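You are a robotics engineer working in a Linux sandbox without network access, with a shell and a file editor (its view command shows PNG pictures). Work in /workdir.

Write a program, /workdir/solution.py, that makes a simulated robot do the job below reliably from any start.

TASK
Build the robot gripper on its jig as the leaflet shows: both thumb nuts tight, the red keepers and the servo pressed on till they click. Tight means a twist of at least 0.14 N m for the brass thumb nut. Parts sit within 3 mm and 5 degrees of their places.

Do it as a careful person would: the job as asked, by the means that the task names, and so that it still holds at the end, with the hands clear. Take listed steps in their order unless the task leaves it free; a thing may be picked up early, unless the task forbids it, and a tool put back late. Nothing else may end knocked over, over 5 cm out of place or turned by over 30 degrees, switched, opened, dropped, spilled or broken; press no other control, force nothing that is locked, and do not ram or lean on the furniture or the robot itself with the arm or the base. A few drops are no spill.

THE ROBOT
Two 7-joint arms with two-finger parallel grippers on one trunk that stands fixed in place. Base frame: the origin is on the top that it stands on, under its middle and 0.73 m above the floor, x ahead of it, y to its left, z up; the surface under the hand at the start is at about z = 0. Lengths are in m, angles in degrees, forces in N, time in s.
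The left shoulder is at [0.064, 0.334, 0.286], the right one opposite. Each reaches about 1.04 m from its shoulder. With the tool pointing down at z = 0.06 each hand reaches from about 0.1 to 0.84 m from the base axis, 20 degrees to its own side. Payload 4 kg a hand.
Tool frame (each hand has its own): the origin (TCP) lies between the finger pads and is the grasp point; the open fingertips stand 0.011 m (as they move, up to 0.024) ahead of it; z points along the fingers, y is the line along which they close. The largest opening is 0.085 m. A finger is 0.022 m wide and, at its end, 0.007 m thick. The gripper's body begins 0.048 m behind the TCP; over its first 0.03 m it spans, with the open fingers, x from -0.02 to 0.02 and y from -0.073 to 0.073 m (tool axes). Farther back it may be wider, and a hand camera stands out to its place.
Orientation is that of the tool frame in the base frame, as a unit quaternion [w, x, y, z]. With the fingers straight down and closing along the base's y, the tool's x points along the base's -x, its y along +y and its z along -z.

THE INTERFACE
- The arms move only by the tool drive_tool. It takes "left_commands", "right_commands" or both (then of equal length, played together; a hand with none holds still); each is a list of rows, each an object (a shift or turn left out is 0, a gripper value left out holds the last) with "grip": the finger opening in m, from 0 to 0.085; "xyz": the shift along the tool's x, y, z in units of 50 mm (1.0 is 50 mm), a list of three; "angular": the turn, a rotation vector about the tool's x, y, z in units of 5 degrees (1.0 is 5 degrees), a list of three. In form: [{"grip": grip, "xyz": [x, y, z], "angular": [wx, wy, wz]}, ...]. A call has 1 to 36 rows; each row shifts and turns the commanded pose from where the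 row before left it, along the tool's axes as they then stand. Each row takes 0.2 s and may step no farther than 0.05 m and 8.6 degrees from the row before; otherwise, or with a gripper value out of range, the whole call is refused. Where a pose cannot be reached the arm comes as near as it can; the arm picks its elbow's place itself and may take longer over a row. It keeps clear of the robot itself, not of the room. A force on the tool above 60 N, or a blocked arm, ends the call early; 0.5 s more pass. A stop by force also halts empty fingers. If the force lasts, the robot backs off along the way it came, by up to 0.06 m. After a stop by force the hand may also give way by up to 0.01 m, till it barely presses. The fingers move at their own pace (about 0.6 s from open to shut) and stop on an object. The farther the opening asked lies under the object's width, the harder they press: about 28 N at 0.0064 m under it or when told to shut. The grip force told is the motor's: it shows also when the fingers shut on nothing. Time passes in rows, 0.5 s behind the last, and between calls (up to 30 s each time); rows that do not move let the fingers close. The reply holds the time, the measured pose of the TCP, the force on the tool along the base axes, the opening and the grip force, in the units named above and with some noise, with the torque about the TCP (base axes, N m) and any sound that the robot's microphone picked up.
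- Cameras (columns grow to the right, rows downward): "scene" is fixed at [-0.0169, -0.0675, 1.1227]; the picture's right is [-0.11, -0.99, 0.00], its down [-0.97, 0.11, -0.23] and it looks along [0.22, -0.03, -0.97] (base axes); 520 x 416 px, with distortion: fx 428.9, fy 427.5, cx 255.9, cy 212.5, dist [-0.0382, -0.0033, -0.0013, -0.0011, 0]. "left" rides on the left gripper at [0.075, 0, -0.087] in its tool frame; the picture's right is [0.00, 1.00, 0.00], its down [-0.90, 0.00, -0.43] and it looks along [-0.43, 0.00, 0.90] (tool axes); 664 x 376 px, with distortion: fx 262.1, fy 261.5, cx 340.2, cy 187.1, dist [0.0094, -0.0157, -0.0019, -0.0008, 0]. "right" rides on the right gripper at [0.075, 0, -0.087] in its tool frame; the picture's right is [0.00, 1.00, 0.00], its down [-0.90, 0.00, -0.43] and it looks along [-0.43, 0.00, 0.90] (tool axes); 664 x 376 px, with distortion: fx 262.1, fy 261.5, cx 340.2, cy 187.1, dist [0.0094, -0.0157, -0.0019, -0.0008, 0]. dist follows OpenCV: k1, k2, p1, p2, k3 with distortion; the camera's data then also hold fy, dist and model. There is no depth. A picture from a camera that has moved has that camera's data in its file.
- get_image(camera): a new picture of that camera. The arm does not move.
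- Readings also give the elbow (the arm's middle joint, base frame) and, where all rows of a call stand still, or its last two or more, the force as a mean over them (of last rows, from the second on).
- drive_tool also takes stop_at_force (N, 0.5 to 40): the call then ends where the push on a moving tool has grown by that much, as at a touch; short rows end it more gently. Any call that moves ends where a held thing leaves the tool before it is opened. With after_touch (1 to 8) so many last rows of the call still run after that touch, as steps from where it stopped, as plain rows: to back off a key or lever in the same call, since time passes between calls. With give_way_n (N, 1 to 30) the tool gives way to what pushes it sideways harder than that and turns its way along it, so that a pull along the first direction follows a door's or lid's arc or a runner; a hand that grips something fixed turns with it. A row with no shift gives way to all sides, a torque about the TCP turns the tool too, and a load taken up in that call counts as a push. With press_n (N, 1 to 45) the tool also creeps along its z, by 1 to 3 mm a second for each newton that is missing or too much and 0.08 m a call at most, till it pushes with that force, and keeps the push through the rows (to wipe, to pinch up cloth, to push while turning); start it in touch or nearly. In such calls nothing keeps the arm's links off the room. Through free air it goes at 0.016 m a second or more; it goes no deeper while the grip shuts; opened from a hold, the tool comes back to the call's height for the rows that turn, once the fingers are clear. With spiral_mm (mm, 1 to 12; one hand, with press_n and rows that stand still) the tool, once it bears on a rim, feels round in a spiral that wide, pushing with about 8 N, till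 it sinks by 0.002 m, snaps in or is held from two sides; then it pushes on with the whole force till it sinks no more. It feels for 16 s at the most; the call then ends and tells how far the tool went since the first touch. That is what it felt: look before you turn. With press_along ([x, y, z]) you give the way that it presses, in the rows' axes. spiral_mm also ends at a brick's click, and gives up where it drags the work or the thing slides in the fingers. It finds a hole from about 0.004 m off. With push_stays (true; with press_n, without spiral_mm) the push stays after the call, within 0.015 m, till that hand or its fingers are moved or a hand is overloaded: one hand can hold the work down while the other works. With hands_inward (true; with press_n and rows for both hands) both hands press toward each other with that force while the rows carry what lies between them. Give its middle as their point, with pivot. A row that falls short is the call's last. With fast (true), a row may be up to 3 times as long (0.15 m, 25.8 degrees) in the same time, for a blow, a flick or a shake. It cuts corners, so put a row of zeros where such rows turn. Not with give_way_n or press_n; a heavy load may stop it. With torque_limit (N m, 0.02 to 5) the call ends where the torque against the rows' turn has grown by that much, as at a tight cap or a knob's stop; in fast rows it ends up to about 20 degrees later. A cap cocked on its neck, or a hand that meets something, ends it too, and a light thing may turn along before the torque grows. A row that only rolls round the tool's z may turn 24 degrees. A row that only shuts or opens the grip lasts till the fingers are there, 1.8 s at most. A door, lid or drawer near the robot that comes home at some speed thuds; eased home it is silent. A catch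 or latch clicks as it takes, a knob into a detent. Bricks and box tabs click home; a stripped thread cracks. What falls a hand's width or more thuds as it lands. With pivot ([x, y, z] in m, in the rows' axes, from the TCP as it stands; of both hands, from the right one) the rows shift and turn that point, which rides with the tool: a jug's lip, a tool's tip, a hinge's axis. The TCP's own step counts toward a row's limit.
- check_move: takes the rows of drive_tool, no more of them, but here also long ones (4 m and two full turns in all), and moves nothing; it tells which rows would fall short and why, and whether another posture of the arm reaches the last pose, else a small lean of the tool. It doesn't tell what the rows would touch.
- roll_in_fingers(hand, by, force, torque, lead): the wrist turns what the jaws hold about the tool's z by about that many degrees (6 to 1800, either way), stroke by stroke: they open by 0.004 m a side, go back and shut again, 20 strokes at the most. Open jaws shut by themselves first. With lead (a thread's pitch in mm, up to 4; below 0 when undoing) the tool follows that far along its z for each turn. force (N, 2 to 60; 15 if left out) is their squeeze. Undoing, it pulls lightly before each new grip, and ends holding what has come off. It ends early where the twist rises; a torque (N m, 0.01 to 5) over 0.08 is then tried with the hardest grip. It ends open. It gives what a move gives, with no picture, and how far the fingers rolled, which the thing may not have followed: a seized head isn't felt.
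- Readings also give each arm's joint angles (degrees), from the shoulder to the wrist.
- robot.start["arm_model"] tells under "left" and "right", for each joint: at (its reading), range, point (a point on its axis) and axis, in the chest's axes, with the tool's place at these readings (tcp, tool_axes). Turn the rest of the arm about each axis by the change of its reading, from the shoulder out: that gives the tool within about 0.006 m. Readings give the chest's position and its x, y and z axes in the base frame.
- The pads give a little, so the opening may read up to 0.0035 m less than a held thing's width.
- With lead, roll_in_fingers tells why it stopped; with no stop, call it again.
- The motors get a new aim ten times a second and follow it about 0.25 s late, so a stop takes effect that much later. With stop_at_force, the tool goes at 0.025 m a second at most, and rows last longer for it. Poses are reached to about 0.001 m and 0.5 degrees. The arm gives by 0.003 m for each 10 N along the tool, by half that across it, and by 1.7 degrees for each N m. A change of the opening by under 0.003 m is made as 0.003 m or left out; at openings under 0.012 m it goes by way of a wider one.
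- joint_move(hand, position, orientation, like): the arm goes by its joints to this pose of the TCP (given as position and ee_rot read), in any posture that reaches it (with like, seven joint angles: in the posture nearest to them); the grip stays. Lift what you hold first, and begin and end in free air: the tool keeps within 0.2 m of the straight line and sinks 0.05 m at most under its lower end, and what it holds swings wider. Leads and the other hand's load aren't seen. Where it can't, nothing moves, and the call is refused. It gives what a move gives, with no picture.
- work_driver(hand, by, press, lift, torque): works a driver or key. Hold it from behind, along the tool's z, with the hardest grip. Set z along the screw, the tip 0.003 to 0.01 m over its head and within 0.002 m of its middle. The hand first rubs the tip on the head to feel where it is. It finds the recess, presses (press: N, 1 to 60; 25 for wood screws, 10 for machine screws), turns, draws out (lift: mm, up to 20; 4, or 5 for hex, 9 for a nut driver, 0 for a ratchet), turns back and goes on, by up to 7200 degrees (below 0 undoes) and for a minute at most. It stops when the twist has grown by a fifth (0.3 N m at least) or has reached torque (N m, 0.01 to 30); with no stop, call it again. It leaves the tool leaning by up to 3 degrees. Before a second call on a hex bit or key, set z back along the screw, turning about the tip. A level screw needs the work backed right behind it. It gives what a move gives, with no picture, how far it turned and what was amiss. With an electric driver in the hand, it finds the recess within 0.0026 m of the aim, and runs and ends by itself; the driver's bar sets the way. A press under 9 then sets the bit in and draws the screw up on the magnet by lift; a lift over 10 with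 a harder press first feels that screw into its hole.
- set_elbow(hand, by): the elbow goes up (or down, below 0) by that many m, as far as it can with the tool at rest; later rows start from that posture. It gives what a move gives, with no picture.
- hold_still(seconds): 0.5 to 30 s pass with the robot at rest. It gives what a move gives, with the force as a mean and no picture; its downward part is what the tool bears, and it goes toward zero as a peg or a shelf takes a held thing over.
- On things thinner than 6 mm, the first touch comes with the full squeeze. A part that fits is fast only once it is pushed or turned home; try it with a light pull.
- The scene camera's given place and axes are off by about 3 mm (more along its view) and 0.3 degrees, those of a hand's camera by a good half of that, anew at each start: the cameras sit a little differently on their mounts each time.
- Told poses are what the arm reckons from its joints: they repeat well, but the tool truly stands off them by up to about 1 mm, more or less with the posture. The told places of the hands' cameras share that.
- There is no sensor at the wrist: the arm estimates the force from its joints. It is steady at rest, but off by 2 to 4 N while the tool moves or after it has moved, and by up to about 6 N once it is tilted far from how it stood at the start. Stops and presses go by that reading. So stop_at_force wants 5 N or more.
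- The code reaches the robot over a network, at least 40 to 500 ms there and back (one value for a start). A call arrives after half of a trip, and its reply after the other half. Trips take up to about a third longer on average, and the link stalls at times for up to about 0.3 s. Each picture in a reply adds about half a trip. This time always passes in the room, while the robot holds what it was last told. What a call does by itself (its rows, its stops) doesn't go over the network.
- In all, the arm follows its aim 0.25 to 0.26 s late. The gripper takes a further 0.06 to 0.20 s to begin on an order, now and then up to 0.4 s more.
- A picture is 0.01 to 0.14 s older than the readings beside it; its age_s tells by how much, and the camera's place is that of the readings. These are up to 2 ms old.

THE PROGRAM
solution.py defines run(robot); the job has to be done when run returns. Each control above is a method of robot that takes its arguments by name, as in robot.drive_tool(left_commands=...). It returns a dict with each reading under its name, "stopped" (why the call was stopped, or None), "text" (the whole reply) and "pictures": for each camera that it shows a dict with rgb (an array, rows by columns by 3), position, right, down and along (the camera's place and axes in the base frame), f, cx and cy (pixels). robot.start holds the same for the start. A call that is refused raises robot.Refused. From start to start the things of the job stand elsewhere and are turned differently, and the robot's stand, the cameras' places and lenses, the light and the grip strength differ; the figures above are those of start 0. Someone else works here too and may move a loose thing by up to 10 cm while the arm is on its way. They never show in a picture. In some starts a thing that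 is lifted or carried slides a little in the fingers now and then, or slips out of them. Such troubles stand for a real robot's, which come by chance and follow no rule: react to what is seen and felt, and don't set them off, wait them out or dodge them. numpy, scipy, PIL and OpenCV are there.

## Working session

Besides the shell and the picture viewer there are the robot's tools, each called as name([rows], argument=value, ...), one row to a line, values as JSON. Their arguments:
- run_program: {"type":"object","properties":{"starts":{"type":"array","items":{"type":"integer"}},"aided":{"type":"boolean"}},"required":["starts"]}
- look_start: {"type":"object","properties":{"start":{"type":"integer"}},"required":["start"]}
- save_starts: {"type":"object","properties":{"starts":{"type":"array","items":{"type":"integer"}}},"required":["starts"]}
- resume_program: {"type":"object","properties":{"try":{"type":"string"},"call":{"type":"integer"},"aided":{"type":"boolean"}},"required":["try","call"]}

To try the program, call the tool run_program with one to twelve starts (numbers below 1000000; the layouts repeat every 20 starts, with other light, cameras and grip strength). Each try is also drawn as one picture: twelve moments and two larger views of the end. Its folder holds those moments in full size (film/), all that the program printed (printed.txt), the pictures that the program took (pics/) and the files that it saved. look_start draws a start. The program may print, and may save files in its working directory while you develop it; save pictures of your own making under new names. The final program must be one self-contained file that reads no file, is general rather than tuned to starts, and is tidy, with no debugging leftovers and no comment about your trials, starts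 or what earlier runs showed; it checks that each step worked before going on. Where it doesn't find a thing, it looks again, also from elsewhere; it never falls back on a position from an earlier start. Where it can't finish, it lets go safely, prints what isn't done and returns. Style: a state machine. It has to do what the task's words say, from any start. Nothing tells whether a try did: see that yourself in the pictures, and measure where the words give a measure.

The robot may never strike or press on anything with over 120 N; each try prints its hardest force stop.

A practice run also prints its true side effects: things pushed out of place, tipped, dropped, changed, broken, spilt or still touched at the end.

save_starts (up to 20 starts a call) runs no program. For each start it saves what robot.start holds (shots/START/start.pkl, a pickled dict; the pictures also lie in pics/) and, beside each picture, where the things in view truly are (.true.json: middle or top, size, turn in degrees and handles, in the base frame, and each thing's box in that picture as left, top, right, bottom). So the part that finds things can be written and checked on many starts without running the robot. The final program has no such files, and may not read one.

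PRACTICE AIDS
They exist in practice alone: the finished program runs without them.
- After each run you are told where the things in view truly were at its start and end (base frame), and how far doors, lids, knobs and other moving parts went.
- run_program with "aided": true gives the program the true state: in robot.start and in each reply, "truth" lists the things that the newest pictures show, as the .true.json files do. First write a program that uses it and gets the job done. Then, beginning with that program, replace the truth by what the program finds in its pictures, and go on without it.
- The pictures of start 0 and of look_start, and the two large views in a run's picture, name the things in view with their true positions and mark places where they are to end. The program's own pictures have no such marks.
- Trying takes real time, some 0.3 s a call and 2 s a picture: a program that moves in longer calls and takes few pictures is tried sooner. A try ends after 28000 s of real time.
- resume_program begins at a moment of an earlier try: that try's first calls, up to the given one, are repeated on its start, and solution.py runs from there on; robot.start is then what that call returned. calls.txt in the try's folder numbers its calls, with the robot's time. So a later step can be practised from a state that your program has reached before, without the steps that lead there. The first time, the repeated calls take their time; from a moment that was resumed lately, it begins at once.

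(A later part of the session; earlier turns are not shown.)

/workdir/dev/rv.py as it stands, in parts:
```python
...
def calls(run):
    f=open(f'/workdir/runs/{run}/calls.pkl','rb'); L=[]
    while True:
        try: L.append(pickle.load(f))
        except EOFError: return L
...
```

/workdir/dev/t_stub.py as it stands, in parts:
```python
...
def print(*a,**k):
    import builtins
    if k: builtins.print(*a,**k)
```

View /workdir/view/a.png

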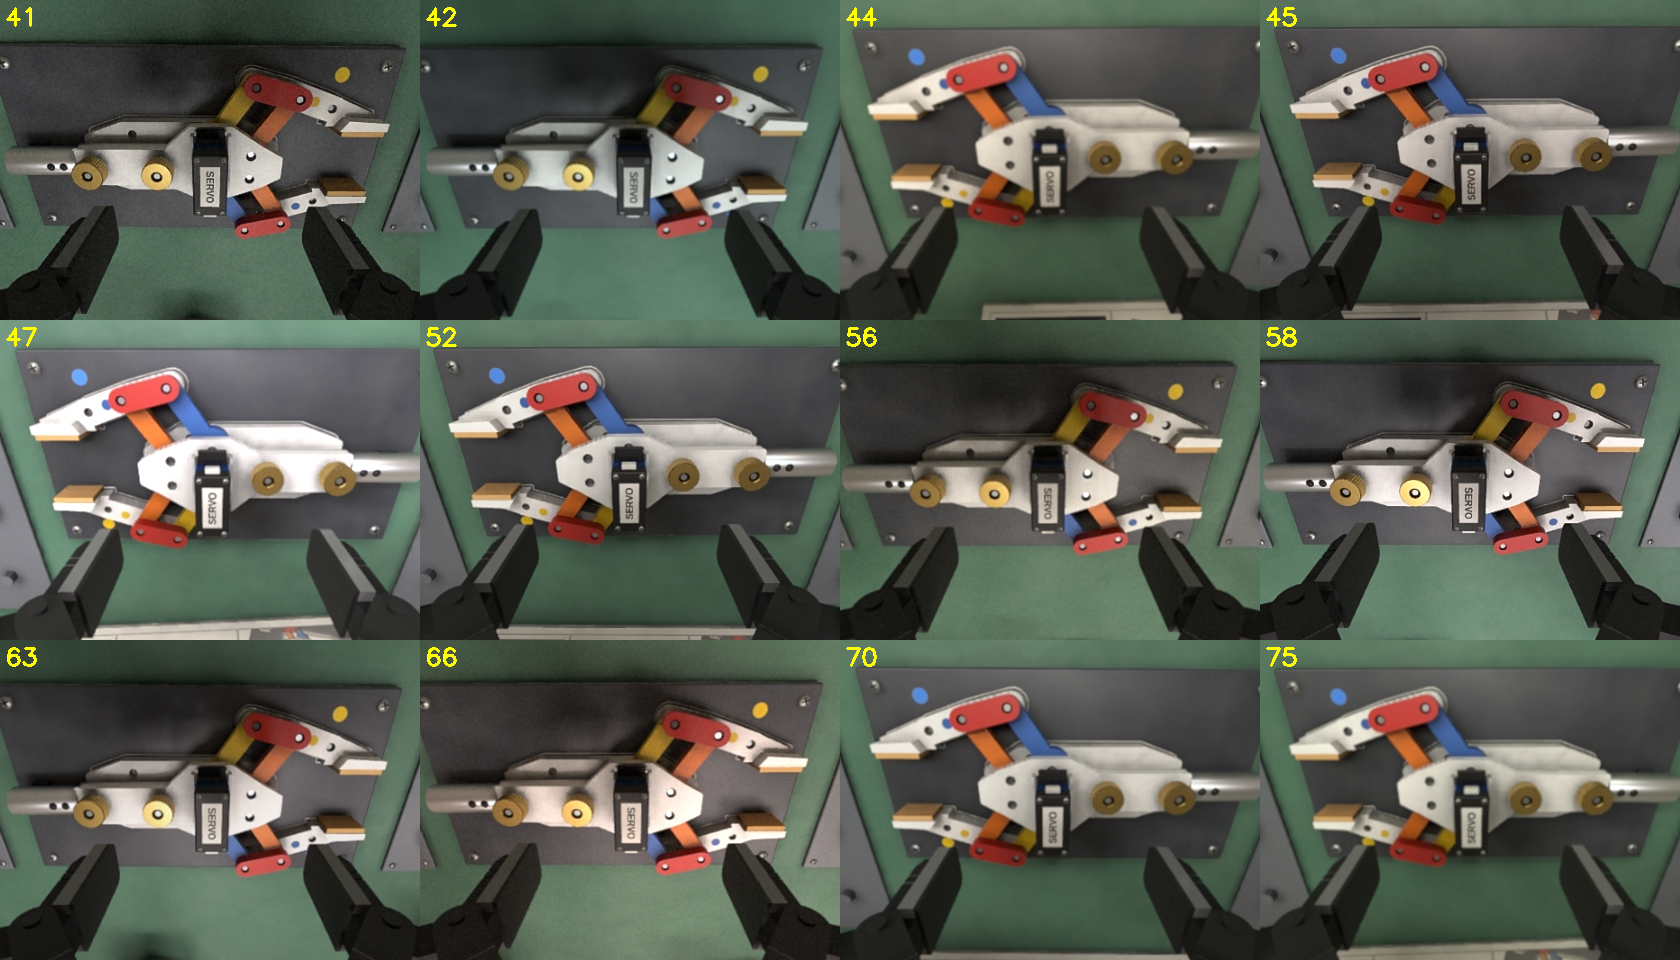

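```bash
cd /workdir; for d in runs/025_start*; do echo -n "$d: "; awk '{t=$2} /roll_in/{printf "%d:%.0fs ", $1, t-p} {p=t}' $d/calls.txt; echo; done; cd dev; (STUB=1 ALARM=70 python3 - 0 19 27 31 33 36 38 < fake.py > /tmp/o0 2>&1 & STUB=1 ALARM=70 python3 - 0 21 29 32 35 39 < fake.py > /tmp/o1 2>&1; wait); grep -h " OK \| FAIL " /tmp/o0 /tmp/o1
```

```text
runs/025_start41: 580:57s 582:57s 584:58s 586:12s 588:11s 648:58s 650:58s 652:59s 654:12s 656:12s 
runs/025_start42: 437:58s 439:58s 441:58s 443:12s 445:11s 480:58s 482:58s 484:57s 486:12s 488:11s 
runs/025_start44: 452:58s 454:58s 456:58s 458:12s 460:12s 497:58s 499:57s 501:58s 503:15s 505:12s 
runs/025_start45: 490:58s 492:57s 494:57s 496:12s 498:11s 552:58s 554:59s 556:58s 558:12s 560:11s 
runs/025_start47: 513:58s 515:58s 517:58s 519:12s 521:11s 553:58s 555:57s 557:58s 559:12s 561:12s 
runs/025_start52: 441:57s 443:58s 445:57s 447:12s 449:11s 484:58s 486:59s 488:57s 490:12s 492:11s 
runs/025_start56: 387:58s 389:58s 391:58s 393:12s 395:13s 430:58s 432:58s 434:57s 436:12s 438:11s 
runs/025_start58: 429:58s 431:58s 433:58s 435:12s 437:12s 496:58s 498:58s 500:58s 502:13s 504:12s 
runs/025_start63: 487:57s 489:59s 491:66s 493:12s 529:58s 531:59s 533:58s 535:14s 537:12s 
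runs/025_start66: 512:57s 514:58s 516:57s 518:12s 520:11s 553:58s 555:58s 557:58s 559:12s 561:12s 
runs/025_start70: 1047:49s 1049:57s 1051:57s 1053:21s 1055:11s 1088:48s 1090:57s 1092:57s 1094:20s 1096:11s 
runs/025_start75: 452:58s 454:58s 456:58s 458:12s 460:11s 495:59s 497:58s 499:58s 501:12s 503:12s 
19 FAIL wrist stub grasps 0 drops 1 troubles 4 noplan 0 nofollow 2 tight 0 wall 0 reject 0 70s
27 OK  grasps 3 drops 1 troubles -1 noplan 0 nofollow 0 tight 2 wall 0 reject 0 31s
31 OK  grasps 3 drops 1 troubles 0 noplan 0 nofollow 0 tight 8 wall 0 reject 0 44s
33 OK  grasps 3 drops 1 troubles -1 noplan 0 nofollow 0 tight 4 wall 0 reject 0 29s
36 OK  grasps 3 drops 1 troubles -1 noplan 0 nofollow 0 tight 0 wall 0 reject 0 24s
38 OK  grasps 3 drops 1 troubles -1 noplan 0 nofollow 0 tight 4 wall 0 reject 0 24s
21 FAIL wrist stub grasps 0 drops 1 troubles 7 noplan 0 nofollow 0 tight 0 wall 0 reject 0 70s
29 OK  grasps 3 drops 1 troubles -1 noplan 0 nofollow 0 tight 4 wall 0 reject 0 33s
32 FAIL wrist stub grasps 0 drops 1 troubles 1 noplan 0 nofollow 0 tight 0 wall 0 reject 0 70s
35 OK  grasps 3 drops 1 troubles 0 noplan 0 nofollow 0 tight 8 wall 0 reject 0 51s
39 OK  grasps 3 drops 1 troubles -1 noplan 0 nofollow 0 tight 8 wall 0 reject 0 27s
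```

View /workdir/runs/025_start70/film.png

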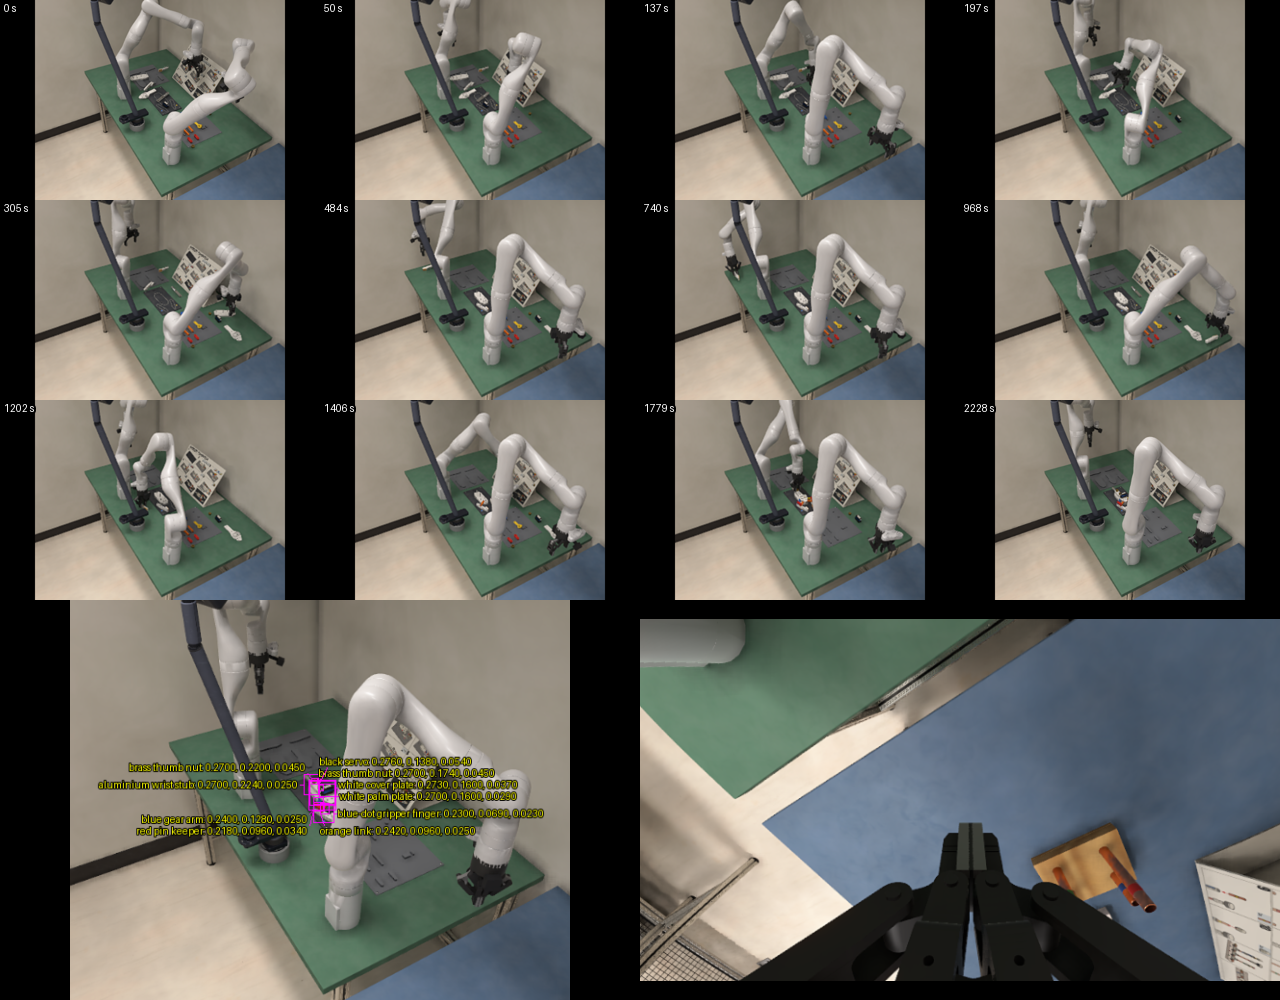

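```bash
cd /workdir/dev; python3 - <<'E'
import glob,cv2,os,numpy as np
F=sorted(glob.glob('/workdir/runs/025_start70/pics/*.png'),key=lambda f:int(os.path.basename(f).split('_')[0]))
T=[float(l.split()[1]) for l in open('/workdir/runs/025_start70/calls.txt') if 'get_image' in l]
F=F[len(F)-len(T):]; S=[(t,f) for t,f in zip(T,F) if 420<t<1250]; print(len(S))
ims=[]
for i in np.linspace(0,len(S)-1,40).astype(int):
    t,f=S[i]; a=cv2.resize(cv2.imread(f),(332,188),interpolation=cv2.INTER_AREA); cv2.putText(a,f'{t:.0f} {f[-9:-4]}',(5,18),0,.55,(0,255,255),2); ims.append(a)
cv2.imwrite('/workdir/view/a.png',np.vstack([np.hstack(ims[i:i+5]) for i in range(0,40,5)]))
E
cd /workdir; cmp solution.py runs/025_start70/solution.py && echo "solution = tested file"; grep -n "open(\|pickle\|truth\|DEV\|sleep" solution.py; grep -n "print(" solution.py
```

```text
131
solution = tested file
1842:                print(f"Trouble in state '{state.__name__}': {trouble}")
2141:        print("Not done: " + ", ".join(undone) if undone else "The gripper is built.")
```

View /workdir/view/a.png

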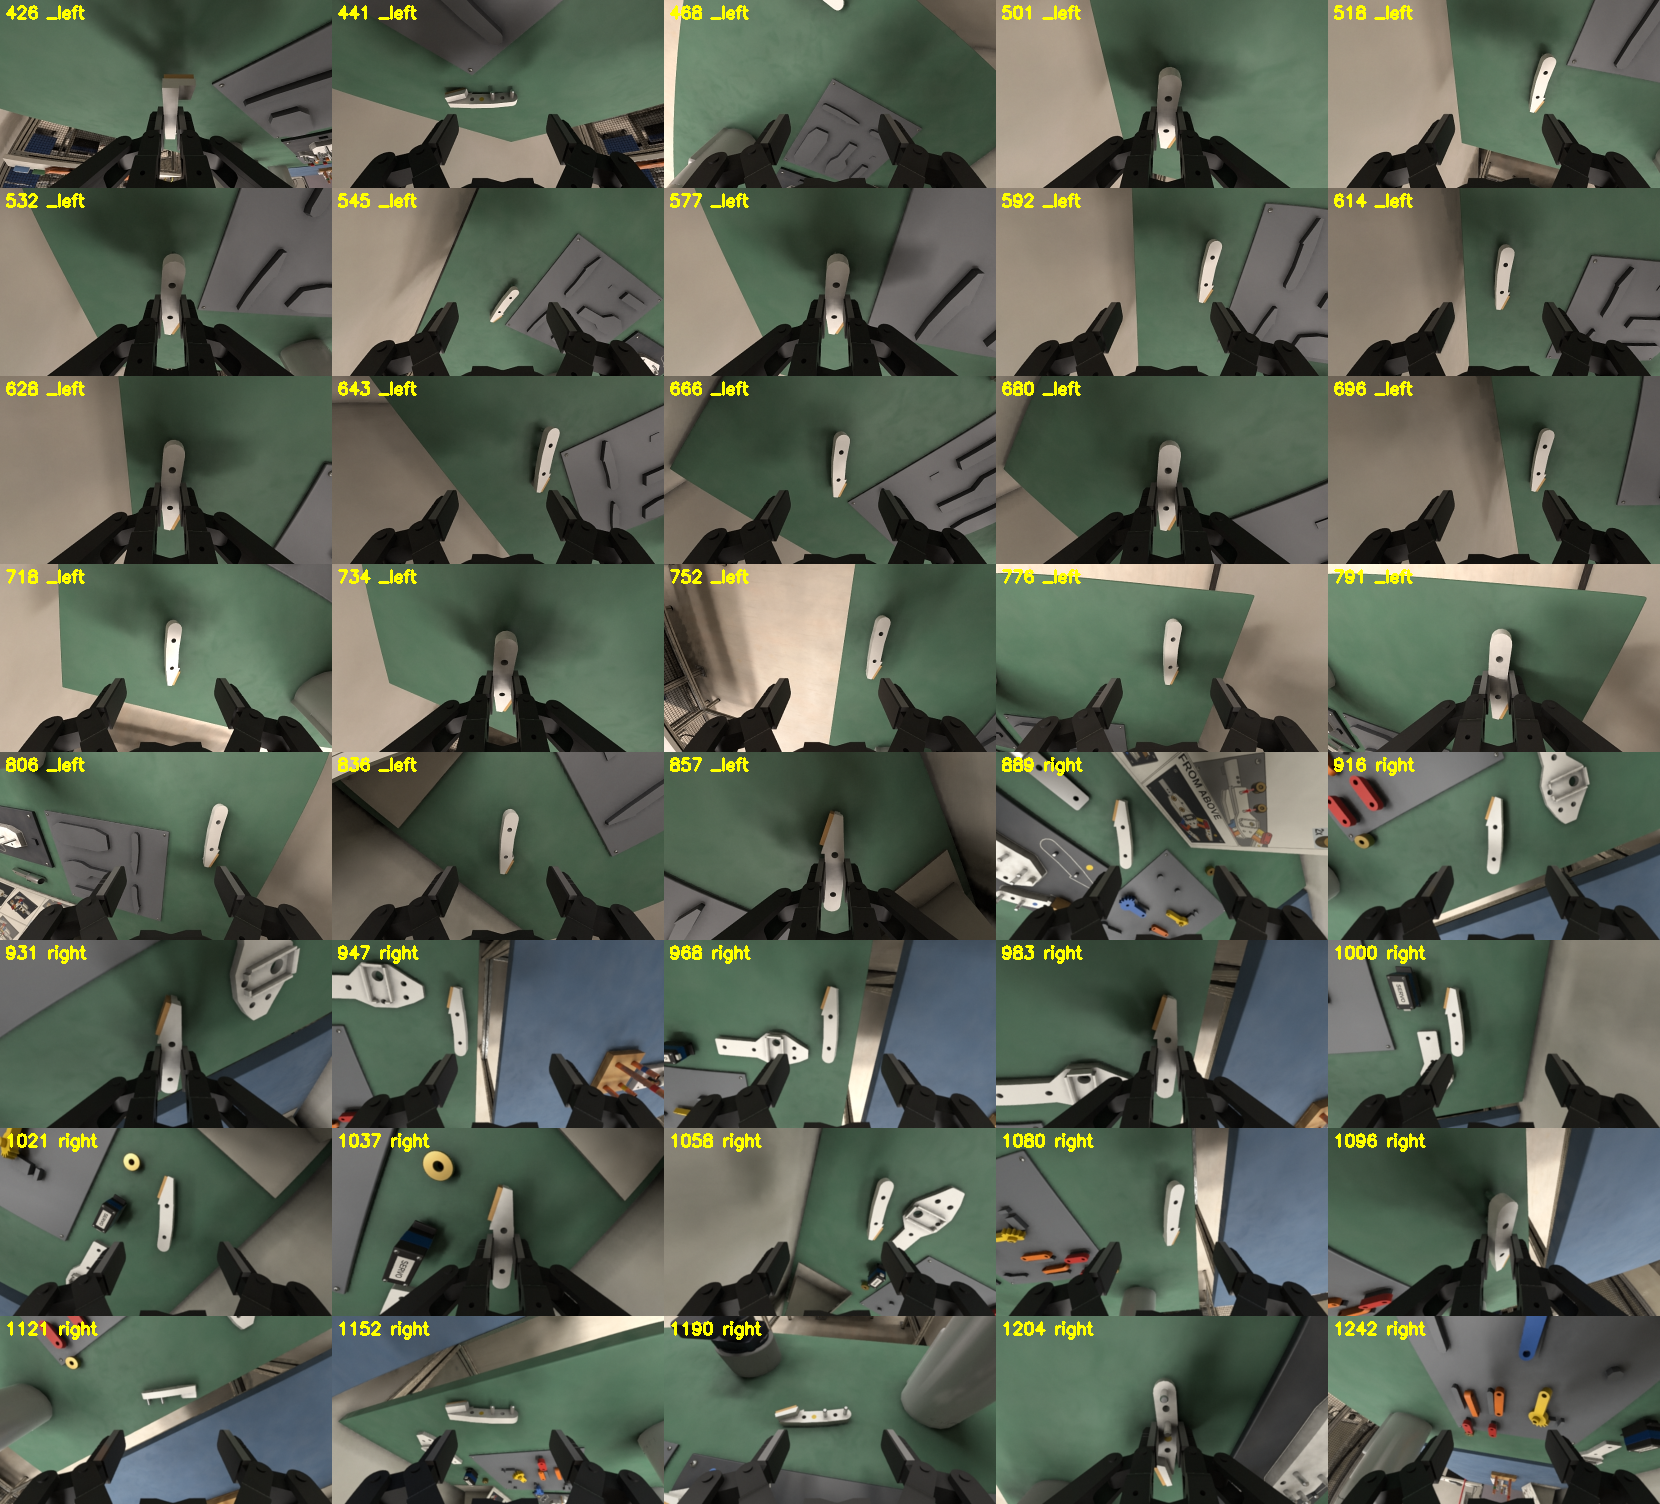

